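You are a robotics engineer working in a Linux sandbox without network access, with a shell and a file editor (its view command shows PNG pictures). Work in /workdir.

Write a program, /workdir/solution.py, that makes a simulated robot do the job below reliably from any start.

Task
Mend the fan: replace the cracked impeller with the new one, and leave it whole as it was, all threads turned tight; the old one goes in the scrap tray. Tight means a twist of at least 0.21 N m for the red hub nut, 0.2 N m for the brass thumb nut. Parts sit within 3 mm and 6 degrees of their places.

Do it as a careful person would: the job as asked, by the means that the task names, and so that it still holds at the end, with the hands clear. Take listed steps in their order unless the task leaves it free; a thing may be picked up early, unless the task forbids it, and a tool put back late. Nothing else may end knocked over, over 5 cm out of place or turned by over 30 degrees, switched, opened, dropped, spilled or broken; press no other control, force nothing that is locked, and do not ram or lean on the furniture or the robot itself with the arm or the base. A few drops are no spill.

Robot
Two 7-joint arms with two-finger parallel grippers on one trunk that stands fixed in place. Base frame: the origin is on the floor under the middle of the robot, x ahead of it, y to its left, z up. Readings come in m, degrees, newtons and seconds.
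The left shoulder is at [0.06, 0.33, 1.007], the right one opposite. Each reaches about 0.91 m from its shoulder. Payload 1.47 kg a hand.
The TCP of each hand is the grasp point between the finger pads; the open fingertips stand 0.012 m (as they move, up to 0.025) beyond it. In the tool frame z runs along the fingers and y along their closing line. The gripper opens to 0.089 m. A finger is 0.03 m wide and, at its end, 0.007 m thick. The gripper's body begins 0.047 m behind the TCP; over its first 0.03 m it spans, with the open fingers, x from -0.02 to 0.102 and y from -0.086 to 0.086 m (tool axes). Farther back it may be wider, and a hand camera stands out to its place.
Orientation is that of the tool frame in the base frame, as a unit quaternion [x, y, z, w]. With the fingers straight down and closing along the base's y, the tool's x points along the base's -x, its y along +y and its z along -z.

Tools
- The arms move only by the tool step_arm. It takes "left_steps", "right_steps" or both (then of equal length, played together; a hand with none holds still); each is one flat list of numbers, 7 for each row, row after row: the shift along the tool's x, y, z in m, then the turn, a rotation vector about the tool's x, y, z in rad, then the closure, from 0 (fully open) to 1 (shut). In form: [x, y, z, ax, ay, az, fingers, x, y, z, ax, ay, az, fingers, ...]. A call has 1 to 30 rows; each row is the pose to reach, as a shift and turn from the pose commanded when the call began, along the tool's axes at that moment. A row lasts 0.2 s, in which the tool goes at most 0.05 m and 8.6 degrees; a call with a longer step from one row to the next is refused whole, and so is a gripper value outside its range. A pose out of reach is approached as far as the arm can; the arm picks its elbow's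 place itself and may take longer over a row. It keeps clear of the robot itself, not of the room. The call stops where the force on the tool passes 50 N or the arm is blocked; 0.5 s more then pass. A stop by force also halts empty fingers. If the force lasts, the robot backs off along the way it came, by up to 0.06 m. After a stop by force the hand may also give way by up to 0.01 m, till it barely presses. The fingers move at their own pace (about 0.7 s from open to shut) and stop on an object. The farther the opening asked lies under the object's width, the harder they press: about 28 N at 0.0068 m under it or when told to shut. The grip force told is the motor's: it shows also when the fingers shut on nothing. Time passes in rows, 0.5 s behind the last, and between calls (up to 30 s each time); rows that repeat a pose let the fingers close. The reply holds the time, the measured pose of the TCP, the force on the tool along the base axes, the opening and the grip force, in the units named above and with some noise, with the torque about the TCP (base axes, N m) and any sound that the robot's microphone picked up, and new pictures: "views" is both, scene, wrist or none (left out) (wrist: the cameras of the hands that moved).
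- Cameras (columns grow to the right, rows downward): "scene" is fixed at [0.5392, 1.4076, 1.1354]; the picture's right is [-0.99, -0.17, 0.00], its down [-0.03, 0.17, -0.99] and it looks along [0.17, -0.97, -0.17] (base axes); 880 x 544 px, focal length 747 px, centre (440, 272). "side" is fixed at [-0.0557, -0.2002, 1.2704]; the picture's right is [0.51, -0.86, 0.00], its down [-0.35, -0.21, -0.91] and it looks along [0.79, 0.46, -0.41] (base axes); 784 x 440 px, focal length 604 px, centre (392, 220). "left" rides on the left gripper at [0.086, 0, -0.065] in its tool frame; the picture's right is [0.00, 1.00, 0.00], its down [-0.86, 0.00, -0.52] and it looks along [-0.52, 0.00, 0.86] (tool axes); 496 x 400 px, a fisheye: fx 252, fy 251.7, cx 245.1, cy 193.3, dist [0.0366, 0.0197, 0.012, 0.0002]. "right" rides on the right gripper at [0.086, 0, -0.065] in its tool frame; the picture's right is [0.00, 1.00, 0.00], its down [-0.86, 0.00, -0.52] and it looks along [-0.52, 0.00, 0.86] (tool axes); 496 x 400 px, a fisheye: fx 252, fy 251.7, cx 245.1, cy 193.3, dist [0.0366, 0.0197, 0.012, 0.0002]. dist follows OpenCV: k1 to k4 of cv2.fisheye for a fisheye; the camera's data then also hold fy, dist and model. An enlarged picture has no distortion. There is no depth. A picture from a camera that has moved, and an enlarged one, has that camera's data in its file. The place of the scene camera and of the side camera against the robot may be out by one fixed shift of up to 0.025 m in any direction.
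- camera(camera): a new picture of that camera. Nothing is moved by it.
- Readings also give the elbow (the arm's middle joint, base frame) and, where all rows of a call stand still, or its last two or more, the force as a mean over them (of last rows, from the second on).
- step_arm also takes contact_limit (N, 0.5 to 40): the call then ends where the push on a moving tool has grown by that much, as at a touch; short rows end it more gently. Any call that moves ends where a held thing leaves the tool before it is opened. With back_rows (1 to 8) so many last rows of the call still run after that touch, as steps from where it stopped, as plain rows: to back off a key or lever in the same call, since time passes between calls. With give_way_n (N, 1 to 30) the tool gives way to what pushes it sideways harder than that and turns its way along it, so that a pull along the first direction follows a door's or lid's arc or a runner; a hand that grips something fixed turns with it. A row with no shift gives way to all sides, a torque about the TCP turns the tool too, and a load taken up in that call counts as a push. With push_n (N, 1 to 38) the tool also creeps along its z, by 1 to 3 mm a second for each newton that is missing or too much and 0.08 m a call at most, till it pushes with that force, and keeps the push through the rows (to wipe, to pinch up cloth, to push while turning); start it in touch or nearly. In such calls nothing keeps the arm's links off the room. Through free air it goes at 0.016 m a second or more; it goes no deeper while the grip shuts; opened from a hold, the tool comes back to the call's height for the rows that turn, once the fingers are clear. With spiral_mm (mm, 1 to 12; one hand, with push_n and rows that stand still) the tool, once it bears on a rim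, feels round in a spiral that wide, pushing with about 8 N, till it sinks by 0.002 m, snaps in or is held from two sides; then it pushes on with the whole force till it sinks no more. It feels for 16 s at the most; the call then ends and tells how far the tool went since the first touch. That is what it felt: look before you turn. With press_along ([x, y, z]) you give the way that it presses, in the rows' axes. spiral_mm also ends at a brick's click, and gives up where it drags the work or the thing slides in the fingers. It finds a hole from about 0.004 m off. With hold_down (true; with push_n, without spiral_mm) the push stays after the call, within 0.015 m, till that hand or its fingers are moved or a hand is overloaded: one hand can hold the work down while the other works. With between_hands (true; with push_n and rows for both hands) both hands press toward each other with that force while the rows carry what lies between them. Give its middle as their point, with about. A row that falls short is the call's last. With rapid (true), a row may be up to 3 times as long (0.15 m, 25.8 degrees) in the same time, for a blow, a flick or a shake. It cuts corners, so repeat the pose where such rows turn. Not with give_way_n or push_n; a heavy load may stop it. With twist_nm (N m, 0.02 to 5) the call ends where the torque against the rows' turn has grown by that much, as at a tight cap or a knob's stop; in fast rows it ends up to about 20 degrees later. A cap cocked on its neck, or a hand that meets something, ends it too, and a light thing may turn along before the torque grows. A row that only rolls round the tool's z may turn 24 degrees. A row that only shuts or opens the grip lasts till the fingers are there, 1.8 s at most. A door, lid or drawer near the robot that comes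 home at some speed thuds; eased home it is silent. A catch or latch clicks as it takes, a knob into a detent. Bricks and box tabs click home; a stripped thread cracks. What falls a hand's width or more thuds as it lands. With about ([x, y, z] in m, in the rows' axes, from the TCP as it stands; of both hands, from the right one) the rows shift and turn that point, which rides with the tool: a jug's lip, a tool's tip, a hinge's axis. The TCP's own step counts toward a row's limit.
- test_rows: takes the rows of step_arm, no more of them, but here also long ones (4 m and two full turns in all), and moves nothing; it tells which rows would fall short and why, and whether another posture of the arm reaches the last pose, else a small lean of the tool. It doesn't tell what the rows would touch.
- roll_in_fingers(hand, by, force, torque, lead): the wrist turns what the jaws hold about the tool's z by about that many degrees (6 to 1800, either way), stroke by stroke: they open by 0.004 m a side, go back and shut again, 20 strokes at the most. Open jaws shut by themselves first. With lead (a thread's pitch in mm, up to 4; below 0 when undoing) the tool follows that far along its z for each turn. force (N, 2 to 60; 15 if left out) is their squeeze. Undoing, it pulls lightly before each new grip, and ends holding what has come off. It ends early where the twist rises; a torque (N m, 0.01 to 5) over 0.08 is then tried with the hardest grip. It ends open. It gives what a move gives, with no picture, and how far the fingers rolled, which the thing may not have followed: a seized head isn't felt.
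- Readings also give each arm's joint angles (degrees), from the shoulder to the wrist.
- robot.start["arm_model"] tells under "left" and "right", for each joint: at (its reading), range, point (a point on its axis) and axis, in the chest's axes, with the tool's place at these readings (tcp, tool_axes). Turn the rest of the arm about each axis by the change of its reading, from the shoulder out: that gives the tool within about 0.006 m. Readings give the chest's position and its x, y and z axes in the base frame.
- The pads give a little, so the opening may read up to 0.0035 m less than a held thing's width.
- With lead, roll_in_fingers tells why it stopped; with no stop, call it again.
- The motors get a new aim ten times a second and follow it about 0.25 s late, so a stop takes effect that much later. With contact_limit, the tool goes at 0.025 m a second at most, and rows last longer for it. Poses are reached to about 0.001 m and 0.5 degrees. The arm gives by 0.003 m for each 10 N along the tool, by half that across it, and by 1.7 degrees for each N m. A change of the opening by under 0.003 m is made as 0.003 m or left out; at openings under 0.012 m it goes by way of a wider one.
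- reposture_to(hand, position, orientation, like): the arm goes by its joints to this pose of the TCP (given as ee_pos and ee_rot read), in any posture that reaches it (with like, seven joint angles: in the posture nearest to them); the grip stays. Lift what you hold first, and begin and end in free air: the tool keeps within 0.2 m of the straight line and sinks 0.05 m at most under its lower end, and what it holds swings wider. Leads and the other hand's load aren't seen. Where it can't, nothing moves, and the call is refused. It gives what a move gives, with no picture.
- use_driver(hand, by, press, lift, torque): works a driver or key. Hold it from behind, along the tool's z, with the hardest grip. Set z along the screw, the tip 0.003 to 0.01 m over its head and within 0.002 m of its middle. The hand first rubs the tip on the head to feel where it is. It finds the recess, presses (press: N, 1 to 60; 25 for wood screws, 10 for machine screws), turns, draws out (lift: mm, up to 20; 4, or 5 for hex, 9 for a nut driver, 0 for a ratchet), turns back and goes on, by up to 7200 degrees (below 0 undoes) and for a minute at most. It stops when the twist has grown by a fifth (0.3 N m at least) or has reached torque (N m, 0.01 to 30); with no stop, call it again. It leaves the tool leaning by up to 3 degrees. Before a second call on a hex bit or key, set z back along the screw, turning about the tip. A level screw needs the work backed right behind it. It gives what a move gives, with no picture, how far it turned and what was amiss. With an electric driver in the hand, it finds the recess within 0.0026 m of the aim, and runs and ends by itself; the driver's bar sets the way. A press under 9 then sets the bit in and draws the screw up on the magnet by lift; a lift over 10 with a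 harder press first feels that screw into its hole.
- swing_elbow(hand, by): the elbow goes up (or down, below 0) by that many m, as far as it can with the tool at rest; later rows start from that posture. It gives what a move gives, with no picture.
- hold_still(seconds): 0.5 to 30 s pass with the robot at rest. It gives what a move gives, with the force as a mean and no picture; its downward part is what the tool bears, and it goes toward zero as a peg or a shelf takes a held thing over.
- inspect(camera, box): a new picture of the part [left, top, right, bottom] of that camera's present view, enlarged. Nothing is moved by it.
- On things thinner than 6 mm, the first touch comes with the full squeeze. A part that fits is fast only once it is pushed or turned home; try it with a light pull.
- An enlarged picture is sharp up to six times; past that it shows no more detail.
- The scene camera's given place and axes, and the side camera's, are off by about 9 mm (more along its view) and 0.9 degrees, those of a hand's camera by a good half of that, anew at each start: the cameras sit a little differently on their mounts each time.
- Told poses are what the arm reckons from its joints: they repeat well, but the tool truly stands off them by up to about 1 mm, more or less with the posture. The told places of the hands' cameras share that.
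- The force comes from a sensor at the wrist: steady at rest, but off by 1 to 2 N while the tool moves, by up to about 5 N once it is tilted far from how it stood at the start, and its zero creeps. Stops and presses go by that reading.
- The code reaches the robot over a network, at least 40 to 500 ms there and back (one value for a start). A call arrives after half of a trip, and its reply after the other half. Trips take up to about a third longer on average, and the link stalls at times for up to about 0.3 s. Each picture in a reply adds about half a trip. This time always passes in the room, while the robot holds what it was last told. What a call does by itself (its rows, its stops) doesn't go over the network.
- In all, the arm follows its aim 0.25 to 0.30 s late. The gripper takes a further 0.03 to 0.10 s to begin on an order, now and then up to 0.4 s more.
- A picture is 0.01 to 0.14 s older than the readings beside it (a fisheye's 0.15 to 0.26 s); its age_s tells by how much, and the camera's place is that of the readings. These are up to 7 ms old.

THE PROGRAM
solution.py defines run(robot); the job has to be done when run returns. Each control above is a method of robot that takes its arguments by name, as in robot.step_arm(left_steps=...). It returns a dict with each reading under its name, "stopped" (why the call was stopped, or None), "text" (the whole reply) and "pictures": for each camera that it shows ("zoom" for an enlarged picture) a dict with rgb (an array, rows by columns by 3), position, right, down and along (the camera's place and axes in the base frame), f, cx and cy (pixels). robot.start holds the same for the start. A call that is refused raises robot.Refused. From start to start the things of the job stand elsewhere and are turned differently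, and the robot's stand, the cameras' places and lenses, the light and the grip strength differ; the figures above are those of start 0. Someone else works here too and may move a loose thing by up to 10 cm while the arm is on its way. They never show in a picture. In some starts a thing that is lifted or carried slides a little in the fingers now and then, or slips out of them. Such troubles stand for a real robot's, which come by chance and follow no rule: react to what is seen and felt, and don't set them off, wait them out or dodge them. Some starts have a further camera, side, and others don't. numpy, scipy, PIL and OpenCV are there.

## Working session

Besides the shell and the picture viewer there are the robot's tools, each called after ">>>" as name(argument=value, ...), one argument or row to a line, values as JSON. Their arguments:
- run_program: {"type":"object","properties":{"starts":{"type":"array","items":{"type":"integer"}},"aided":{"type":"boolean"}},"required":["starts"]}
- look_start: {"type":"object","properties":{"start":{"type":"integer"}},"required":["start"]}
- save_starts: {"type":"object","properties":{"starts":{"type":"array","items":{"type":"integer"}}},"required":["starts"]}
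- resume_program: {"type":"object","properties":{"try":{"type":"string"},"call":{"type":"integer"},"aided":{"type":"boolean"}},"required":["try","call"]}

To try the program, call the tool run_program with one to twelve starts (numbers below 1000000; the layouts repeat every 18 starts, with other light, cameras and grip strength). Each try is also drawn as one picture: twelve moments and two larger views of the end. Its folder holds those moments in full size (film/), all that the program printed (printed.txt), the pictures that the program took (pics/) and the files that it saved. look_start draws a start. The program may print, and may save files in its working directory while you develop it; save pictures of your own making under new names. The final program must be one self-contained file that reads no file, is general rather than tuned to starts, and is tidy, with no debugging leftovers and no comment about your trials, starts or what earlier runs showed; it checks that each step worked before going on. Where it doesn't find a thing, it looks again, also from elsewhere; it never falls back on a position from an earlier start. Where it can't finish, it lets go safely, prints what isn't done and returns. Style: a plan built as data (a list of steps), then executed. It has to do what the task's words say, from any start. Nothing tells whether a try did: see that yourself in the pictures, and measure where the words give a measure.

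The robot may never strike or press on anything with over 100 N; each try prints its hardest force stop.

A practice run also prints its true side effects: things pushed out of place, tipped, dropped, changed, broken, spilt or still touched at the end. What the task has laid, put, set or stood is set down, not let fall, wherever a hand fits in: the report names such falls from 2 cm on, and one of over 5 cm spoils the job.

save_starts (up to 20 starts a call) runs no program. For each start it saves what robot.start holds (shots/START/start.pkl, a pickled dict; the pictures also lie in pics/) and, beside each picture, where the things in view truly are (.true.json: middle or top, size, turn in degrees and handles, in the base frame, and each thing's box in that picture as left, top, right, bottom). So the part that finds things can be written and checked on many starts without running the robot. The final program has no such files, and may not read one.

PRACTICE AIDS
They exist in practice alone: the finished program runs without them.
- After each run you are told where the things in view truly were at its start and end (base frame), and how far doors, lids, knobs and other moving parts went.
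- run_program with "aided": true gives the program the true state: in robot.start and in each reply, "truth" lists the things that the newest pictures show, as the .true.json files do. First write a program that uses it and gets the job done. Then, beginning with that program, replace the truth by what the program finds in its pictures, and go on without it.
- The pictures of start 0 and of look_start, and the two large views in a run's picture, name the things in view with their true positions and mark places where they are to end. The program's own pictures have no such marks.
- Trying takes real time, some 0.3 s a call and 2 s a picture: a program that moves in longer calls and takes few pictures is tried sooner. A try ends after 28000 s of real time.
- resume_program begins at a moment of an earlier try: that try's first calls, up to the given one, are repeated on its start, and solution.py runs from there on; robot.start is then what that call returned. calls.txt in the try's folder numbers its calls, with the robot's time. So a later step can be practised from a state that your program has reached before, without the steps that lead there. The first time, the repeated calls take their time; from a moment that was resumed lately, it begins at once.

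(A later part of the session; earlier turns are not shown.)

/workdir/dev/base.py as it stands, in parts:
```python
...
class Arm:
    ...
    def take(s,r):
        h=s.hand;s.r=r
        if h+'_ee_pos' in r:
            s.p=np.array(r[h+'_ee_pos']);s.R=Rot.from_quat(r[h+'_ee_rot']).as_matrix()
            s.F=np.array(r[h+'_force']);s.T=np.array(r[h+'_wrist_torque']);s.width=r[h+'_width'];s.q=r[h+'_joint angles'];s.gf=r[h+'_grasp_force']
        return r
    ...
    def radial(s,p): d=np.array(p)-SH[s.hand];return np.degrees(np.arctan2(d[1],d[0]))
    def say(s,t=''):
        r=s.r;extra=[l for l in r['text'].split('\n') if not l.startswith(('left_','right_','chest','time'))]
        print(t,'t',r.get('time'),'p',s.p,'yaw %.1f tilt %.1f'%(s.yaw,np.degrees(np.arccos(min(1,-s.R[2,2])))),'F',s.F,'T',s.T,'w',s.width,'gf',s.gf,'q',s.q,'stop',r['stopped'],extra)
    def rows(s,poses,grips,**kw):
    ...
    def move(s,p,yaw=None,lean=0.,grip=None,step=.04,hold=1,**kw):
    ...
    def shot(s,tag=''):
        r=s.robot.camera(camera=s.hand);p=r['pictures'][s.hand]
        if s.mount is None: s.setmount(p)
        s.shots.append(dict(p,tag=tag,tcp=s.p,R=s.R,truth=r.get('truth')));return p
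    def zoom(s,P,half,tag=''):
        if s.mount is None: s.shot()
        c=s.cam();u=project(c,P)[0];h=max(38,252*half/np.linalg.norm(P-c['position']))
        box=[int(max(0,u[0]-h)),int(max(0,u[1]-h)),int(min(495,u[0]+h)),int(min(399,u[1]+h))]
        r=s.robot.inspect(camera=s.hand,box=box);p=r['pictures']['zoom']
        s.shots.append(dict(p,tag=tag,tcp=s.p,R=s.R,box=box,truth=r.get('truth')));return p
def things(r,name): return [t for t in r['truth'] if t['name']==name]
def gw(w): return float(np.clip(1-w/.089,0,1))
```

```bash
cd /workdir; cut -c1-260 runs/003_start5/printed.txt | head -16; cat runs/003_start5/calls.txt; ls runs/003_start5 runs/003_start5/pics | grep -v json
```

```text
over t 8.9 p [0.5051 0.1165 1.0006] yaw 94.1 tilt 0.1 F [ 0.1  0.2 -0.1] T [-0.03  0.01  0.  ] w 0.0889 gf 0.1 q [21.3, 3.4, 4.6, 107.3, -0.5, 69.3, 120.1] stop None ["left joints allow a turn about the tool's z of: [290.0, -50.0]"]
look t 10.1 p [0.5048 0.117  0.9492] yaw 94.6 tilt 0.4 F [ 0.1 -0.2  0.3] T [0.03 0.02 0.  ] w 0.0889 gf 0.0 q [21.1, 5.2, 4.6, 113.9, -0.4, 60.7, 120.5] stop None ["left joints allow a turn about the tool's z of: [290.0, -50.0]"]
look t 13.1 p [0.5058 0.1167 0.9508] yaw 34.4 tilt 0.3 F [-0.1  0.1  0.2] T [-0.02 -0.01  0.  ] w 0.0889 gf 0.1 q [18.6, 5.7, 7.2, 112.8, -0.7, 61.7, 60.6] stop None ["left joints allow a turn about the tool's z of: [230.0, -110.0]"]
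look t 16.0 p [0.5046 0.1173 0.9496] yaw -25.4 tilt 0.3 F [-0.2 -0.1 -0.1] T [ 0.02 -0.03  0.01] w 0.0889 gf 0.0 q [16.0, 5.5, 9.9, 113.5, -0.8, 61.2, 0.8] stop None ["left joints allow a turn about the tool's z of: [170.0, -170.0]"]
look t 18.9 p [0.5045 0.1167 0.9205] yaw -85.7 tilt 0.4 F [0.2 0.  0.2] T [0.   0.02 0.01] w 0.0889 gf 0.0 q [13.3, 7.1, 12.9, 116.6, -2.2, 56.2, -58.4] stop None ["left joints allow a turn about the tool's z of: [120.0, -230.0]"]
look t 21.7 p [0.5051 0.1176 0.9501] yaw -145.7 tilt 0.2 F [0.  0.1 0. ] T [-0.01  0.    0.01] w 0.0889 gf 0.1 q [10.0, 5.5, 16.1, 113.5, -1.7, 61.1, -118.8] stop None ["left joints allow a turn about the tool's z of: [50.0, -290.0]"]
 t 26.3 p [0.505  0.1167 0.8996] yaw -25.5 tilt 0.4 F [0.3 0.1 0. ] T [-0.02  0.03  0.  ] w 0.0452 gf 0.0 q [16.5, 9.1, 9.4, 117.5, -1.5, 53.9, 1.2] stop None ["left joints allow a turn about the tool's z of: [180.0, -170.0]"]
down t 28.2 p [0.5052 0.1166 0.8832] yaw -25.7 tilt 0.1 F [-0.5 -0.3  1. ] T [0.09 0.02 0.02] w 0.0452 gf 0.3 q [16.7, 10.3, 9.3, 119.0, -2.2, 50.9, 1.7] stop stopped in row 2 (left hand): the force on the tool changed by as much as was asked; the commanded po
shut t 29.6 p [0.5056 0.116  0.8849] yaw -25.5 tilt 0.3 F [-0.6 -0.6  3.7] T [-0.06  0.07  0.06] w 0.0246 gf 28.2 q [16.7, 10.1, 9.3, 118.9, -2.2, 50.9, 1.8] stop None ["left joints allow a turn about the tool's z of: [180.0, -180.0]"]
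roll t 66.1 p [0.5046 0.1165 0.8861] yaw -25.8 tilt 0.5 F [ 0.1 -0.3  0.1] T [0.03 0.02 0.  ] w 0.0374 gf 0.0 q [15.6, 9.7, 10.5, 119.4, -2.5, 50.7, 1.7] stop None ['fingers rolled: -360.0', 'strokes: 4']
time: 66.1
left_ee_pos: [0.5046, 0.1165, 0.8861]
left_ee_rot: [0.975, -0.223, 0.004, -0.001]
left_force: [0.1, -0.3, 0.1]
left_mean force: [0.16, -0.18, 0.02]
left_wrist_torque: [0.03, 0.02, 0.0]
1 4.6 s step_arm
2 8.9 s step_arm
3 10.1 s step_arm
4 10.2 s inspect
5 10.4 s inspect
6 13.1 s step_arm
7 13.2 s inspect
8 13.3 s inspect
9 16.0 s step_arm
10 16.1 s inspect
11 16.3 s inspect
12 18.9 s step_arm
13 19.0 s inspect
14 19.2 s inspect
15 21.7 s step_arm
16 21.8 s inspect
17 22.0 s inspect
18 26.3 s step_arm
19 26.4 s camera
20 28.2 s step_arm
21 28.3 s camera
22 29.6 s step_arm
23 29.7 s inspect
24 29.8 s camera
25 66.1 s roll_in_fingers
26 66.2 s inspect
runs/003_start5:
calls.txt
film
film.png
pics
printed.txt
shots.pkl
solution.py

runs/003_start5/pics:
000_left.png
000_right.png
000_scene.png
000_side.png
005_zoom.png
006_zoom.png
008_zoom.png
009_zoom.png
012_zoom.png
013_zoom.png
015_zoom.png
016_zoom.png
019_zoom.png
020_zoom.png
022_left.png
025_left.png
027_zoom.png
028_scene.png
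031_zoom.png
```

```bash
cd /workdir; grep '^down' runs/003_start5/printed.txt; cat > dev/mont.py <<'E'
import sys,cv2,numpy as np
def mont(ims,cols=3,size=496,labels=None):
    out=[]
    for k,im in enumerate(ims):
        h,w=im.shape[:2];s=size/max(h,w);im=cv2.resize(im,(int(w*s),int(h*s)),interpolation=cv2.INTER_AREA if s<1 else cv2.INTER_CUBIC)
        t=np.zeros((size,size,3),np.uint8);t[:im.shape[0],:im.shape[1]]=im
        if labels: cv2.putText(t,str(labels[k]),(4,16),0,.5,(0,255,255),1)
        out.append(t)
    while len(out)%cols: out.append(np.zeros_like(out[0]))
    return np.vstack([np.hstack(out[i:i+cols]) for i in range(0,len(out),cols)])
if __name__=='__main__':
    fs=sys.argv[3:]
    cv2.imwrite('/workdir/dev/view.png',mont([cv2.imread(f) for f in fs],int(sys.argv[1]),int(sys.argv[2]),[f.split('/')[-1] for f in fs]))
E
cd runs/003_start5/pics; python3 ../../../dev/mont.py 3 496 005_zoom.png 006_zoom.png 012_zoom.png 013_zoom.png 015_zoom.png 022_left.png 025_left.png 027_zoom.png 028_scene.png
```

```text
down t 28.2 p [0.5052 0.1166 0.8832] yaw -25.7 tilt 0.1 F [-0.5 -0.3  1. ] T [0.09 0.02 0.02] w 0.0452 gf 0.3 q [16.7, 10.3, 9.3, 119.0, -2.2, 50.9, 1.7] stop stopped in row 2 (left hand): the force on the tool changed by as much as was asked; the commanded pose now lies on the row's line, as far along as the tool got ["left joints allow a turn about the tool's z of: [180.0, -180.0]", "stopped in row 2 (left hand): the force on the tool changed by as much as was asked; the commanded pose now lies on the row's line, as far along as the tool got"]
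```

View /workdir/dev/view.png

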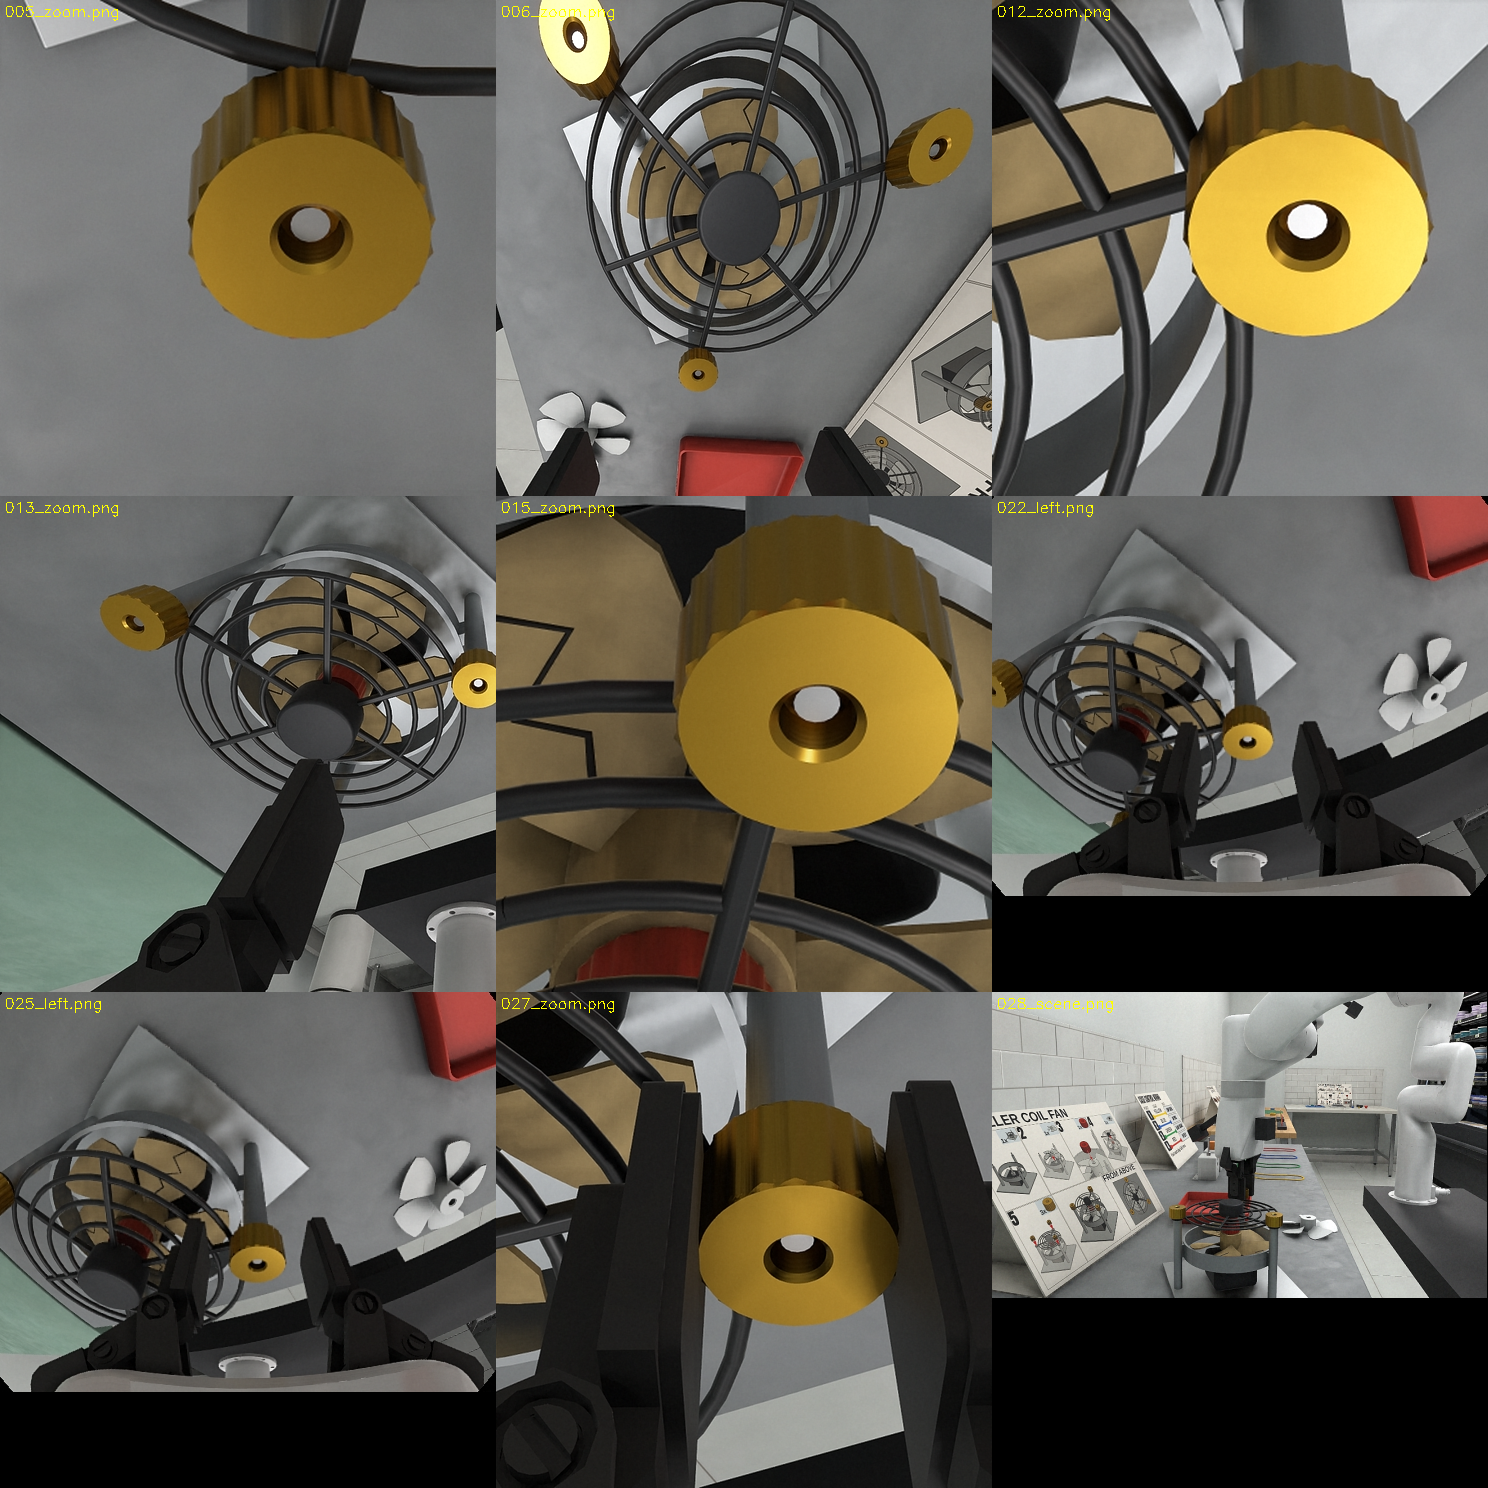

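```bash
cd /workdir; python3 - <<'E'
import pickle,numpy as np
np.set_printoptions(precision=4,suppress=True,linewidth=200)
S=pickle.load(open('runs/003_start5/shots.pkl','rb'))
for s in S:
    C=np.c_[s['right'],s['down'],s['along']]
    from scipy.spatial.transform import Rotation as Rot
    print(s['tag'],s['R'].T@(s['position']-s['tcp']),C.T@(s['position']-s['tcp']),np.degrees(Rot.from_matrix(s['R'].T@C).as_rotvec()),s['f'],s['cx'],s['cy'],s.get('box'),s['age_s'])
E
cat > dev/e2.py <<'E'
import time
def run(robot):
    L=Arm(robot,'left');st=robot.start;t0=time.time()
    nuts=sorted([np.array(t['centre']) for t in things(st,'brass thumb nut')],key=lambda p:p[0])
    n=nuts[1];ra=L.radial(n)
    def step(rows,tag='',**kw):
        L.take(robot.step_arm(left_steps=[float(v) for r in rows for v in r],views='none',**kw));L.say(tag+' rt %.1f'%(time.time()-t0))
    try:
        L.move([n[0],n[1],.95],yaw=ra);L.say('over')
        for k in range(3): step([[0,0,0,0,0,0,0]],'zero')
        L.take(robot.hold_still(seconds=1));L.say('hold')
        for k in range(3): step([[.0005,0,0,0,0,0,0]],'x+.5')
        for k in range(3): step([[-.0005,0,0,0,0,0,0]],'x-.5')
        for k in range(2):
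            step([[0,0,.02,0,0,0,0]],'z+20');step([[0,0,0,0,0,0,0]],'zero')
            step([[0,0,-.02,0,0,0,0]],'z-20');step([[0,0,0,0,0,0,0]],'zero')
        a=np.radians(23.5)
        step([[0,0,0,0,0,-a*k,0] for k in range(1,7)],'roll')
        step([[0,0,0,0,0,0,0]],'zero')
        step([[0,0,0,0,0,a*k,0] for k in range(1,13)],'roll')
        step([[0,0,0,0,0,0,0]],'zero')
        L.move([n[0],n[1],.8865],grip=gw(.036));L.say('down')
        g=gw(.034)
        for s in range(17):
            step([[0,0,0,0,0,0,1]],'shut')
            step([[0,0,-.001*k*23.5/360,0,0,-a*k,1] for k in range(1,13)],'undo')
            step([[0,0,-.001,0,0,0,1]],'pull')
            free=L.F[2]>-1
            if s in(0,5) or free:
                L.shot();print([ (t['centre'],t['yaw']) for t in L.shots[-1]['truth'] if 'brass' in t['name']])
            step([[0,0,.001,0,0,0,1]],'back')
            if free and s>3: break
            step([[0,0,0,0,0,0,g]]+[[0,0,0,0,0,a*k,g] for k in range(1,13)],'return')
    finally:
        pickle.dump(L.shots,open('shots.pkl','wb'))
E
cat dev/base.py dev/e2.py > solution.py
```

```text
nut [ 0.0868 -0.0004 -0.0657] [-0.0006 -0.0403 -0.1012] [-24.3924 -24.5156  87.6262] 1617.9 261.6 236.3 [205, 157, 281, 233] 0.253
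fan [ 0.0868 -0.0004 -0.0657] [-0.0006 -0.0403 -0.1012] [-24.3935 -24.5155  87.6173] 261.2 194.2 374.2 [105, 0, 441, 229] 0.246
nut [ 0.0861 -0.0005 -0.065 ] [-0.0005 -0.0401 -0.1002] [-24.427  -24.386   87.5816] 1617.9 261.6 236.3 [205, 157, 281, 233] 0.255
fan [ 0.0862 -0.0006 -0.065 ] [-0.0005 -0.0402 -0.1002] [-24.4346 -24.3717  87.5561] 196.4 420.9 420.9 [0, 0, 292, 262] 0.248
nut [ 0.086  -0.0004 -0.0652] [-0.0005 -0.0399 -0.1003] [-24.3606 -24.4591  87.6198] 1617.9 261.6 236.3 [205, 157, 281, 233] 0.257
fan [ 0.0861 -0.0004 -0.0652] [-0.0005 -0.0399 -0.1003] [-24.3606 -24.45    87.6043] 353.2 466.4 190.3 [18, 95, 264, 341] 0.26
nut [ 0.0855  0.     -0.0652] [ 0.     -0.0396 -0.1   ] [-24.3388 -24.3506  87.6181] 1597.6 261.4 53.1 [205, 185, 281, 261] 0.236
fan [ 0.0855  0.     -0.0652] [ 0.     -0.0396 -0.1   ] [-24.3396 -24.347   87.5936] 384.7 299.1 45.5 [103, 176, 344, 399] 0.239
nut [ 0.0862  0.0004 -0.065 ] [ 0.0005 -0.0403 -0.1002] [-24.4112 -24.3096  87.5773] 1620.5 261.6 243.0 [205, 156, 281, 232] 0.235
fan [ 0.0862  0.0004 -0.0649] [ 0.0005 -0.0403 -0.1001] [-24.4139 -24.2908  87.5545] 395.1 74.5 124.3 [204, 129, 437, 362] 0.228
 [ 0.086  -0.0004 -0.0654] [-0.0004 -0.0398 -0.1005] [-24.4679 -24.3881  87.6399] 252.0 245.1 193.3 None 0.231
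 [ 0.0859 -0.0004 -0.0651] [-0.0002 -0.0399 -0.1002] [-24.4426 -24.3078  87.5706] 252.0 245.1 193.3 None 0.251
grip [ 0.0858 -0.0008 -0.0652] [-0.0006 -0.0397 -0.1002] [-24.4944 -24.3266  87.571 ] 895.8 258.5 -20.3 [180, 199, 305, 324] 0.249
rolled [ 0.0858 -0.0004 -0.0652] [-0.0004 -0.0397 -0.1002] [-24.4773 -24.3736  87.6443] 903.8 258.4 -6.4 [180, 195, 305, 320] 0.228
```

>>> run_program(
  starts=[5],
  aided=true,
)

```text
start 5: the program ran to its end; ended at 100 s after 66 calls; force stops 0; side effects: cf nut is still touched; picture: runs/004_start5/film.png
truly, at the start (base frame, m): fan motor middle [0.515, 0.201, 0.806], turned -67.0 degrees; new impeller middle [0.369, -0.061, 0.754], turned 108.0 degrees; fan guard middle [0.524, 0.204, 0.866], turned -67.0 degrees; red hub nut middle [0.515, 0.201, 0.835], turned -67.0 degrees; brass thumb nut middle [0.593, 0.233, 0.867], turned -67.0 degrees; brass thumb nut middle [0.449, 0.252, 0.867], turned -67.0 degrees; brass thumb nut middle [0.505, 0.117, 0.867], turned -67.0 degrees; cracked impeller middle [0.515, 0.201, 0.814], turned -67.0 degrees; scrap top [0.586, -0.145, 0.744], turned -90.0 degrees; scrap tray middle [0.586, -0.145, 0.755], turned -90.0 degrees
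truly, at the end (base frame, m): fan motor middle [0.515, 0.201, 0.806], turned -67.0 degrees; new impeller middle [0.369, -0.061, 0.754], turned 108.0 degrees; fan guard middle [0.524, 0.204, 0.866], turned -67.0 degrees; red hub nut middle [0.515, 0.201, 0.835], turned -67.0 degrees; brass thumb nut middle [0.593, 0.233, 0.867], turned -67.0 degrees; brass thumb nut middle [0.449, 0.252, 0.867], turned -67.0 degrees; brass thumb nut middle [0.505, 0.118, 0.873], turned 25.0 degrees; cracked impeller middle [0.515, 0.201, 0.814], turned -67.0 degrees; scrap top [0.586, -0.145, 0.744], turned -90.0 degrees; scrap tray middle [0.586, -0.145, 0.755], turned -90.0 degrees; leaflet middle [0.838, 0.055, 0.873], turned -100.0 degrees
17] yaw -166.6 tilt 0.3 F [-0.2 -0.2  0.1] T [ 0.02 -0.02  0.  ] w 0.0339 gf 0.1 q [22.2, 9.4, 3.7, 118.6, -1.1, 52.0, -139.9] stop None ["left joints allow a turn about the tool's z of: [30.0, -320.0]"]
shut rt 161.3 t 85.8 p [0.5048 0.1163 0.8917] yaw -166.4 tilt 0.3 F [-0.1 -0.6  0. ] T [ 0.01 -0.04  0.  ] w 0.0246 gf 27.4 q [22.3, 9.4, 3.6, 118.6, -1.1, 52.0, -139.8] stop None ["left joints allow a turn about the tool's z of: [30.0, -320.0]"]
undo rt 173.4 t 89.0 p [0.5049 0.1166 0.8923] yaw 115.6 tilt 0.1 F [ 0.4 -0.4  0.1] T [ 0.02  0.03 -0.02] w 0.0246 gf 28.0 q [43.5, 9.9, -18.6, 118.3, 3.9, 52.4, 138.4] stop None ["left joints allow a turn about the tool's z of: [320.0, -40.0]"]
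pull rt 176.3 t 89.8 p [0.5049 0.1166 0.8923] yaw 115.6 tilt 0.1 F [ 1.  -0.7 -2.2] T [0.   0.   0.03] w 0.0246 gf 27.9 q [43.5, 9.9, -18.6, 118.4, 3.9, 52.4, 138.4] stop None ["left joints allow a turn about the tool's z of: [320.0, -40.0]"]
back rt 179.1 t 90.6 p [0.5049 0.1166 0.8923] yaw 115.6 tilt 0.1 F [-0.2  0.   0. ] T [0.01 0.04 0.03] w 0.0246 gf 27.7 q [43.5, 9.9, -18.6, 118.3, 3.9, 52.5, 138.4] stop None ["left joints allow a turn about the tool's z of: [320.0, -40.0]"]
return rt 182.7 t 94.2 p [0.5047 0.1165 0.8914] yaw -166.7 tilt 0.3 F [-0.2  0.2 -0.2] T [-0.02 -0.02  0.01] w 0.0335 gf 0.0 q [23.8, 9.5, 1.9, 118.4, -0.5, 52.3, -140.7] stop None ["left joints allow a turn about the tool's z of: [30.0, -320.0]"]
shut rt 185.0 t 95.2 p [0.5048 0.1165 0.8923] yaw -166.7 tilt 0.1 F [-0.1 -0.7  0. ] T [0.01 0.01 0.  ] w 0.025 gf 27.9 q [23.8, 9.4, 2.0, 118.3, -0.5, 52.4, -140.7] stop None ["left joints allow a turn about the tool's z of: [30.0, -320.0]"]
undo rt 194.2 t 98.2 p [0.5049 0.1168 0.8928] yaw 115.4 tilt 0.1 F [-0.1  0.   0.2] T [-0.02  0.01  0.  ] w 0.025 gf 28.1 q [40.5, 9.6, -15.5, 118.4, 3.3, 52.4, 138.6] stop None ["left joints allow a turn about the tool's z of: [320.0, -40.0]"]
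pull rt 196.9 t 99.1 p [0.5051 0.1169 0.8937] yaw 115.5 tilt 0.1 F [ 0.  -0.4 -0.6] T [0.03 0.   0.  ] w 0.025 gf 27.7 q [40.4, 9.6, -15.4, 118.3, 3.3, 52.5, 138.7] stop None ["left joints allow a turn about the tool's z of: [320.0, -40.0]"]
[([0.593, 0.233, 0.867], -67.0), ([0.449, 0.252, 0.867], -67.0), ([0.505, 0.118, 0.874], 25.0)]
back rt 200.7 t 100.2 p [0.5053 0.1167 0.8927] yaw 115.4 tilt 0.1 F [0.5 0.2 0.1] T [-0.04  0.07  0.  ] w 0.025 gf 27.2 q [45.0, 9.9, -20.2, 118.3, 4.4, 52.5, 137.8] stop None ["left joints allow a turn about the tool's z of: [320.0, -40.0]"]
```

```bash
cd /workdir; sed -e "s/\[\"left joints allow[^]]*\]\"\]//" runs/004_start5/printed.txt | cut -c1-230
```

```text
over t 5.0 p [0.5049 0.1173 0.9503] yaw -25.4 tilt 0.2 F [ 0.1 -0.2  0.3] T [0.02 0.02 0.  ] w 0.0889 gf 0.1 q [35.4, 5.3, -10.2, 113.5, 1.2, 61.1, -0.7] stop None 
zero rt 4.4 t 5.9 p [0.5049 0.1174 0.9502] yaw -25.5 tilt 0.1 F [-0.1 -0.1 -0.1] T [ 0.02 -0.01  0.01] w 0.0889 gf 0.1 q [35.4, 5.3, -10.2, 113.5, 1.1, 61.1, -0.8] stop None 
zero rt 4.8 t 6.7 p [0.5049 0.1174 0.9502] yaw -25.5 tilt 0.1 F [-0.1 -0.3  0. ] T [ 0.04 -0.01  0.01] w 0.0889 gf 0.0 q [35.4, 5.3, -10.2, 113.5, 1.1, 61.1, -0.8] stop None 
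zero rt 5.4 t 7.5 p [0.5049 0.1174 0.9502] yaw -25.5 tilt 0.1 F [ 0.  -0.1  0.1] T [0.01 0.   0.01] w 0.0889 gf 0.3 q [35.4, 5.3, -10.2, 113.5, 1.1, 61.1, -0.8] stop None 
hold t 9.1 p [0.5049 0.1174 0.9502] yaw -25.5 tilt 0.1 F [ 0.2 -0.3  0.1] T [0.04 0.03 0.  ] w 0.0889 gf 0.1 q [35.4, 5.3, -10.2, 113.5, 1.1, 61.1, -0.8] stop None []
x+.5 rt 7.0 t 10.0 p [0.5049 0.1174 0.9502] yaw -25.5 tilt 0.1 F [ 0.1 -0.2  0. ] T [0.02 0.02 0.01] w 0.0889 gf 0.0 q [35.4, 5.3, -10.2, 113.5, 1.1, 61.1, -0.8] stop None 
x+.5 rt 7.6 t 10.8 p [0.506  0.1175 0.95  ] yaw -25.5 tilt 0.1 F [ 0.  -0.1  0. ] T [0.02 0.   0.  ] w 0.0889 gf 0.1 q [35.4, 5.5, -10.3, 113.3, 1.2, 61.1, -0.9] stop None 
x+.5 rt 8.4 t 11.6 p [0.5058 0.1165 0.9501] yaw -25.5 tilt 0.1 F [ 0.3  0.1 -0.3] T [-0.02  0.04  0.01] w 0.0889 gf 0.1 q [35.4, 5.6, -10.2, 113.2, 1.2, 61.1, -0.8] stop None 
x-.5 rt 8.9 t 12.5 p [0.5059 0.1166 0.9501] yaw -25.5 tilt 0.1 F [ 0.5  0.  -0.1] T [-0.01  0.08  0.01] w 0.0889 gf 0.0 q [35.4, 5.6, -10.2, 113.2, 1.2, 61.1, -0.8] stop None 
x-.5 rt 9.5 t 13.3 p [0.5061 0.1176 0.95  ] yaw -25.5 tilt 0.1 F [ 0.1 -0.1  0.1] T [0.   0.02 0.01] w 0.0889 gf 0.0 q [35.4, 5.5, -10.3, 113.4, 1.2, 61.1, -0.9] stop None 
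x-.5 rt 10.1 t 14.1 p [0.505  0.1176 0.9504] yaw -25.5 tilt 0.1 F [ 0.1  0.  -0.1] T [0.   0.01 0.01] w 0.0889 gf 0.1 q [35.4, 5.3, -10.2, 113.6, 1.1, 61.1, -0.8] stop None 
z+20 rt 10.7 t 14.9 p [0.5051 0.1174 0.9305] yaw -25.5 tilt 0.1 F [-0.1 -0.1  0.2] T [ 0.01 -0.01  0.01] w 0.0889 gf 0.0 q [35.2, 6.6, -10.1, 115.4, 1.4, 58.0, -1.0] stop None 
zero rt 11.3 t 15.8 p [0.5049 0.1175 0.9304] yaw -25.5 tilt 0.1 F [-0.1 -0.1  0.1] T [ 0.01 -0.01  0.01] w 0.0889 gf 0.1 q [35.2, 6.5, -10.1, 115.5, 1.4, 58.0, -1.0] stop None 
z-20 rt 12.2 t 16.8 p [0.5045 0.1176 0.9497] yaw -25.5 tilt 0.1 F [ 0.2 -0.3 -0.1] T [0.04 0.03 0.01] w 0.0889 gf 0.1 q [35.1, 5.3, -9.9, 113.7, 1.1, 61.0, -0.8] stop None 
zero rt 12.8 t 17.6 p [0.5048 0.1175 0.95  ] yaw -25.5 tilt 0.1 F [ 0.1 -0.3  0. ] T [0.04 0.02 0.  ] w 0.0889 gf 0.1 q [35.1, 5.3, -10.0, 113.6, 1.1, 61.0, -0.8] stop None 
z+20 rt 13.4 t 18.4 p [0.5046 0.117  0.9311] yaw -25.5 tilt 0.2 F [-0.1  0.2 -0.2] T [-0.04 -0.02  0.01] w 0.0889 gf 0.0 q [35.0, 6.5, -9.8, 115.5, 1.4, 58.0, -0.9] stop None 
zero rt 13.9 t 19.2 p [0.5049 0.1179 0.9305] yaw -25.5 tilt 0.1 F [ 0.1  0.2 -0.1] T [-0.03  0.01  0.  ] w 0.0889 gf 0.0 q [35.0, 6.5, -9.8, 115.5, 1.4, 58.0, -1.0] stop None 
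z-20 rt 14.5 t 20.1 p [0.5048 0.1174 0.9502] yaw -25.5 tilt 0.2 F [0. 0. 0.] T [-0.01 -0.01  0.  ] w 0.0889 gf 0.0 q [34.9, 5.3, -9.7, 113.6, 1.1, 61.0, -0.8] stop None 
zero rt 15.1 t 20.9 p [0.505  0.1177 0.95  ] yaw -25.5 tilt 0.1 F [ 0.2  0.1 -0.4] T [-0.03  0.03  0.  ] w 0.0889 gf 0.1 q [34.9, 5.4, -9.7, 113.5, 1.1, 61.0, -0.8] stop None 
roll rt 16.6 t 22.8 p [0.505  0.1178 0.9501] yaw 115.8 tilt 0.2 F [ 0.3 -0.1 -0.1] T [ 0.01  0.05 -0.01] w 0.0889 gf 0.0 q [38.3, 5.4, -13.2, 113.5, 1.2, 61.1, 140.4] stop None 
zero rt 17.1 t 23.6 p [0.505  0.1178 0.9501] yaw 115.5 tilt 0.2 F [0.2 0.  0. ] T [0.01 0.03 0.  ] w 0.0889 gf 0.0 q [38.3, 5.4, -13.1, 113.5, 1.3, 61.1, 140.0] stop None 
roll rt 19.1 t 26.6 p [0.505  0.1183 0.9502] yaw -166.8 tilt 0.1 F [ 0.   0.1 -0.1] T [-0.01  0.    0.  ] w 0.0889 gf 0.1 q [23.3, 5.2, 2.1, 113.6, -0.1, 61.1, -141.3] stop None 
zero rt 19.9 t 27.5 p [0.5048 0.118  0.9501] yaw -166.6 tilt 0.1 F [0.2 0.1 0. ] T [-0.01  0.03  0.  ] w 0.0889 gf 0.0 q [23.4, 5.3, 2.1, 113.6, -0.1, 61.1, -141.0] stop None 
down t 28.7 p [0.5046 0.1166 0.8864] yaw -166.6 tilt 0.2 F [0.1 0.2 0. ] T [-0.03  0.03  0.  ] w 0.0359 gf 0.1 q [23.2, 9.8, 2.5, 118.8, -0.4, 51.5, -140.7] stop None 
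shut rt 23.3 t 29.8 p [0.505  0.1164 0.8866] yaw -166.6 tilt 0.2 F [ 0.9 -0.6  0. ] T [-0.08 -0.02  0.01] w 0.025 gf 27.5 q [23.2, 9.9, 2.5, 118.8, -0.4, 51.5, -140.7] stop None 
undo rt 34.4 t 32.8 p [0.505  0.1166 0.8876] yaw 115.6 tilt 0.1 F [ 0.5 -0.3  0. ] T [0.01 0.04 0.02] w 0.0246 gf 28.0 q [45.8, 10.5, -21.1, 118.7, 4.9, 51.7, 137.6] stop None 
pull rt 37.6 t 33.6 p [0.505  0.1166 0.8876] yaw 115.4 tilt 0.2 F [ 1.  -0.6 -2.1] T [-0.02  0.02  0.01] w 0.0246 gf 27.5 q [45.7, 10.5, -21.0, 118.6, 4.9, 51.8, 137.5] stop None 
[([0.593, 0.233, 0.867], -67.0), ([0.449, 0.252, 0.867], -67.0), ([0.505, 0.117, 0.868], -145.0)]
back rt 42.2 t 34.6 p [0.505  0.1166 0.8876] yaw 115.4 tilt 0.2 F [ 0.3  0.1 -0.1] T [-0.03  0.13  0.  ] w 0.0246 gf 27.9 q [45.7, 10.5, -20.9, 118.6, 4.9, 51.8, 137.4] stop None 
return rt 45.9 t 38.2 p [0.5051 0.1165 0.8872] yaw -166.4 tilt 0.2 F [ 0.  -0.3  0.1] T [0.03 0.01 0.  ] w 0.0335 gf 0.0 q [19.7, 9.9, 6.3, 118.8, -1.7, 51.4, -139.6] stop None 
shut rt 48.5 t 39.4 p [0.5052 0.1166 0.8872] yaw -166.4 tilt 0.2 F [ 0.4 -0.9  0.1] T [-0.02  0.03  0.  ] w 0.025 gf 27.5 q [19.7, 9.9, 6.3, 118.8, -1.6, 51.4, -139.7] stop None 
undo rt 60.8 t 42.4 p [0.5048 0.1167 0.888 ] yaw 115.5 tilt 0.1 F [-0.6 -0.5 -0.1] T [0.02 0.01 0.02] w 0.0246 gf 28.0 q [42.9, 10.2, -18.0, 118.7, 4.0, 51.7, 138.3] stop None 
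pull rt 64.1 t 43.2 p [0.5048 0.1167 0.888 ] yaw 115.4 tilt 0.1 F [ 0.7 -0.7 -2.5] T [-0.01  0.    0.03] w 0.0246 gf 27.9 q [42.9, 10.2, -17.9, 118.7, 3.9, 51.7, 138.2] stop None 
back rt 67.6 t 44.1 p [0.5048 0.1167 0.888 ] yaw 115.4 tilt 0.0 F [-0.4 -0.1 -0.1] T [0.01 0.03 0.02] w 0.0246 gf 27.7 q [42.8, 10.2, -17.9, 118.7, 4.0, 51.7, 138.1] stop None 
return rt 71.2 t 47.5 p [0.5051 0.1162 0.8878] yaw -166.6 tilt 0.1 F [ 0.  -0.5  0.1] T [0.07 0.   0.01] w 0.0335 gf 0.0 q [22.5, 9.8, 3.3, 118.6, -0.8, 51.7, -140.3] stop None 
shut rt 73.8 t 48.5 p [0.505  0.1164 0.8877] yaw -166.4 tilt 0.1 F [-0.4  0.1  0.2] T [0.04 0.   0.  ] w 0.025 gf 28.0 q [22.6, 9.8, 3.2, 118.6, -0.8, 51.7, -140.3] stop None 
undo rt 84.5 t 51.6 p [0.5051 0.1163 0.8888] yaw 115.4 tilt 0.0 F [-0.1  0.1  0.2] T [-0.02 -0.01 -0.02] w 0.025 gf 27.9 q [45.3, 10.3, -20.4, 118.6, 4.6, 51.8, 137.7] stop None 
pull rt 87.2 t 52.4 p [0.5051 0.1164 0.8888] yaw 115.5 tilt 0.0 F [ 0.8 -0.5 -2.4] T [-0.01 -0.02  0.01] w 0.025 gf 27.8 q [45.2, 10.2, -20.4, 118.7, 4.6, 51.8, 137.8] stop None 
back rt 89.5 t 53.2 p [0.5051 0.1164 0.8888] yaw 115.5 tilt 0.0 F [-0.5  0.1 -0.1] T [ 0.   -0.01  0.02] w 0.025 gf 28.1 q [45.2, 10.3, -20.4, 118.6, 4.6, 51.8, 137.8] stop None 
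return rt 92.7 t 56.6 p [0.5049 0.1164 0.8891] yaw -166.7 tilt 0.3 F [ 0.3  0.1 -0.1] T [-0.02  0.05  0.01] w 0.0339 gf 0.1 q [19.5, 9.9, 6.4, 118.3, -1.6, 52.3, -139.9] stop None 
shut rt 95.2 t 57.7 p [0.5052 0.1164 0.8891] yaw -166.6 tilt 0.3 F [ 0.2 -0.1 -0.1] T [0. 0. 0.] w 0.0246 gf 28.3 q [19.5, 9.9, 6.4, 118.3, -1.5, 52.2, -139.8] stop None 
undo rt 106.4 t 60.7 p [0.505  0.1161 0.8898] yaw 115.6 tilt 0.2 F [-0.2 -0.3  0.4] T [ 0.01  0.   -0.02] w 0.0246 gf 27.8 q [42.5, 10.0, -17.5, 118.6, 3.8, 51.9, 138.4] stop None 
pull rt 109.1 t 61.5 p [0.505  0.1161 0.8898] yaw 115.5 tilt 0.2 F [ 0.9 -0.9 -2.1] T [0.02 0.   0.02] w 0.0246 gf 27.9 q [42.5, 10.0, -17.5, 118.6, 3.8, 51.9, 138.3] stop None 
back rt 111.7 t 62.4 p [0.505  0.1161 0.8898] yaw 115.5 tilt 0.2 F [-0.1 -0.4  0. ] T [0.05 0.05 0.02] w 0.0246 gf 27.9 q [42.4, 10.0, -17.5, 118.6, 3.8, 51.9, 138.3] stop None 
return rt 115.7 t 65.8 p [0.505  0.1158 0.8898] yaw -166.7 tilt 0.3 F [ 0.  -0.3  0.3] T [0.03 0.   0.01] w 0.0335 gf 0.1 q [22.5, 9.6, 3.4, 118.5, -1.0, 52.0, -140.2] stop None 
shut rt 118.2 t 67.3 p [0.505  0.1161 0.8898] yaw -166.4 tilt 0.4 F [-0.3  0.5  0.3] T [0.01 0.   0.  ] w 0.025 gf 28.5 q [22.6, 9.6, 3.3, 118.5, -1.0, 52.0, -140.1] stop None 
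undo rt 127.6 t 70.3 p [0.5049 0.1166 0.8905] yaw 115.7 tilt 0.1 F [-0.3 -0.3  0.5] T [ 0.06 -0.01 -0.01] w 0.025 gf 27.8 q [45.1, 10.2, -20.3, 118.4, 4.4, 52.2, 138.2] stop None 
pull rt 130.2 t 71.2 p [0.5049 0.1166 0.8905] yaw 115.6 tilt 0.2 F [ 0.7 -0.7 -2. ] T [ 0.03 -0.04  0.03] w 0.025 gf 27.5 q [45.1, 10.1, -20.2, 118.4, 4.3, 52.2, 138.1] stop None 
back rt 132.7 t 72.0 p [0.5049 0.1166 0.8905] yaw 115.6 tilt 0.2 F [-0.2 -0.1  0.2] T [0.05 0.05 0.02] w 0.025 gf 27.9 q [45.1, 10.1, -20.2, 118.4, 4.3, 52.2, 138.1] stop None 
return rt 135.9 t 75.4 p [0.505  0.1165 0.8905] yaw -166.9 tilt 0.3 F [ 0.  -0.1  0.1] T [0.02 0.   0.01] w 0.0339 gf 0.1 q [19.7, 9.6, 6.2, 118.5, -1.5, 52.1, -140.1] stop None 
shut rt 138.5 t 76.5 p [0.5049 0.1165 0.8906] yaw -166.4 tilt 0.3 F [ 0.1 -0.3  0.2] T [0.03 0.01 0.02] w 0.025 gf 28.5 q [19.8, 9.6, 6.2, 118.5, -1.5, 52.1, -139.7] stop None 
undo rt 148.9 t 79.5 p [0.505  0.1164 0.8917] yaw 115.6 tilt 0.1 F [ 0.5 -1.3 -0.1] T [ 0.06  0.01 -0.01] w 0.025 gf 27.6 q [42.4, 9.8, -17.5, 118.5, 3.7, 52.1, 138.5] stop None 
pull rt 151.3 t 80.3 p [0.505  0.1164 0.8917] yaw 115.5 tilt 0.0 F [ 0.7 -1.  -1.9] T [ 0.01 -0.03  0.03] w 0.025 gf 28.2 q [42.4, 9.8, -17.4, 118.5, 3.7, 52.2, 138.4] stop None 
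[([0.593, 0.233, 0.867], -67.0), ([0.449, 0.252, 0.867], -67.0), ([0.505, 0.117, 0.872], -179.0)]
back rt 155.2 t 81.4 p [0.505  0.1164 0.8917] yaw 115.5 tilt 0.0 F [-0.3  0.   0.1] T [-0.01  0.02  0.03] w 0.025 gf 27.9 q [42.4, 9.8, -17.4, 118.5, 3.7, 52.2, 138.4] stop None 
return rt 158.7 t 84.8 p [0.5047 0.1161 0.8917] yaw -166.6 tilt 0.3 F [-0.2 -0.2  0.1] T [ 0.02 -0.02  0.  ] w 0.0339 gf 0.1 q [22.2, 9.4, 3.7, 118.6, -1.1, 52.0, -139.9] stop None 
shut rt 161.3 t 85.8 p [0.5048 0.1163 0.8917] yaw -166.4 tilt 0.3 F [-0.1 -0.6  0. ] T [ 0.01 -0.04  0.  ] w 0.0246 gf 27.4 q [22.3, 9.4, 3.6, 118.6, -1.1, 52.0, -139.8] stop None 
undo rt 173.4 t 89.0 p [0.5049 0.1166 0.8923] yaw 115.6 tilt 0.1 F [ 0.4 -0.4  0.1] T [ 0.02  0.03 -0.02] w 0.0246 gf 28.0 q [43.5, 9.9, -18.6, 118.3, 3.9, 52.4, 138.4] stop None 
pull rt 176.3 t 89.8 p [0.5049 0.1166 0.8923] yaw 115.6 tilt 0.1 F [ 1.  -0.7 -2.2] T [0.   0.   0.03] w 0.0246 gf 27.9 q [43.5, 9.9, -18.6, 118.4, 3.9, 52.4, 138.4] stop None 
back rt 179.1 t 90.6 p [0.5049 0.1166 0.8923] yaw 115.6 tilt 0.1 F [-0.2  0.   0. ] T [0.01 0.04 0.03] w 0.0246 gf 27.7 q [43.5, 9.9, -18.6, 118.3, 3.9, 52.5, 138.4] stop None 
return rt 182.7 t 94.2 p [0.5047 0.1165 0.8914] yaw -166.7 tilt 0.3 F [-0.2  0.2 -0.2] T [-0.02 -0.02  0.01] w 0.0335 gf 0.0 q [23.8, 9.5, 1.9, 118.4, -0.5, 52.3, -140.7] stop None 
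shut rt 185.0 t 95.2 p [0.5048 0.1165 0.8923] yaw -166.7 tilt 0.1 F [-0.1 -0.7  0. ] T [0.01 0.01 0.  ] w 0.025 gf 27.9 q [23.8, 9.4, 2.0, 118.3, -0.5, 52.4, -140.7] stop None 
undo rt 194.2 t 98.2 p [0.5049 0.1168 0.8928] yaw 115.4 tilt 0.1 F [-0.1  0.   0.2] T [-0.02  0.01  0.  ] w 0.025 gf 28.1 q [40.5, 9.6, -15.5, 118.4, 3.3, 52.4, 138.6] stop None 
pull rt 196.9 t 99.1 p [0.5051 0.1169 0.8937] yaw 115.5 tilt 0.1 F [ 0.  -0.4 -0.6] T [0.03 0.   0.  ] w 0.025 gf 27.7 q [40.4, 9.6, -15.4, 118.3, 3.3, 52.5, 138.7] stop None 
[([0.593, 0.233, 0.867], -67.0), ([0.449, 0.252, 0.867], -67.0), ([0.505, 0.118, 0.874], 25.0)]
back rt 200.7 t 100.2 p [0.5053 0.1167 0.8927] yaw 115.4 tilt 0.1 F [0.5 0.2 0.1] T [-0.04  0.07  0.  ] w 0.025 gf 27.2 q [45.0, 9.9, -20.2, 118.3, 4.4, 52.5, 137.8] stop None 
```

```bash
cd /workdir; python3 - <<'E'
s=open('dev/base.py').read()
s=s.replace("""if not l.startswith(('left_','right_','chest','time'))]""","""if not l.startswith(('left_','right_','chest','time','left joints','right joints','stopped in'))]""")
s=s.replace("""'gf',s.gf,'q',s.q,'stop',r['stopped'],extra)""","""(r['stopped'] or '')[:90],extra or '')""")
open('dev/base.py','w').write(s)
E
cat > dev/e3.py <<'E'
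import time
def run(robot):
    L=Arm(robot,'left');st=robot.start;t0=time.time()
    c=np.array(things(st,'red hub nut')[0]['centre']);ra=L.radial(c)
    def step(rows,tag='',**kw):
        L.take(robot.step_arm(left_steps=[float(v) for r in rows for v in r],views='none',**kw));L.say(tag)
    def fan():
        L.shot();print([(t['centre'],t['yaw'],t['tilt']) for t in L.shots[-1]['truth'] if 'motor' in t['name']])
    try:
        L.move([c[0],c[1],.95],yaw=ra,grip=gw(.055));L.say('over')
        L.zoom(c+[0,0,.041],.03,'knob')
        L.move([c[0],c[1],.8865],yaw=ra);L.say('down')
        step([[0,0,0,0,0,0,1]],'shut')
        for k in range(5): step([[0,0,-.0015,0,0,0,1]]*2,'up')
        fan()
        step([[0,0,.0075,0,0,0,1]]*2,'down')
        for k in range(6): step([[-.002,0,0,0,0,0,1],[-.004,0,0,0,0,0,1]],'drag',contact_limit=25)
        fan()
        step([[0,0,0,0,0,0,gw(.055)]],'open')
        fan()
    finally:
        pickle.dump(L.shots,open('shots.pkl','wb'))
E
cat dev/base.py dev/e3.py > solution.py
```

```text
(no output)
```

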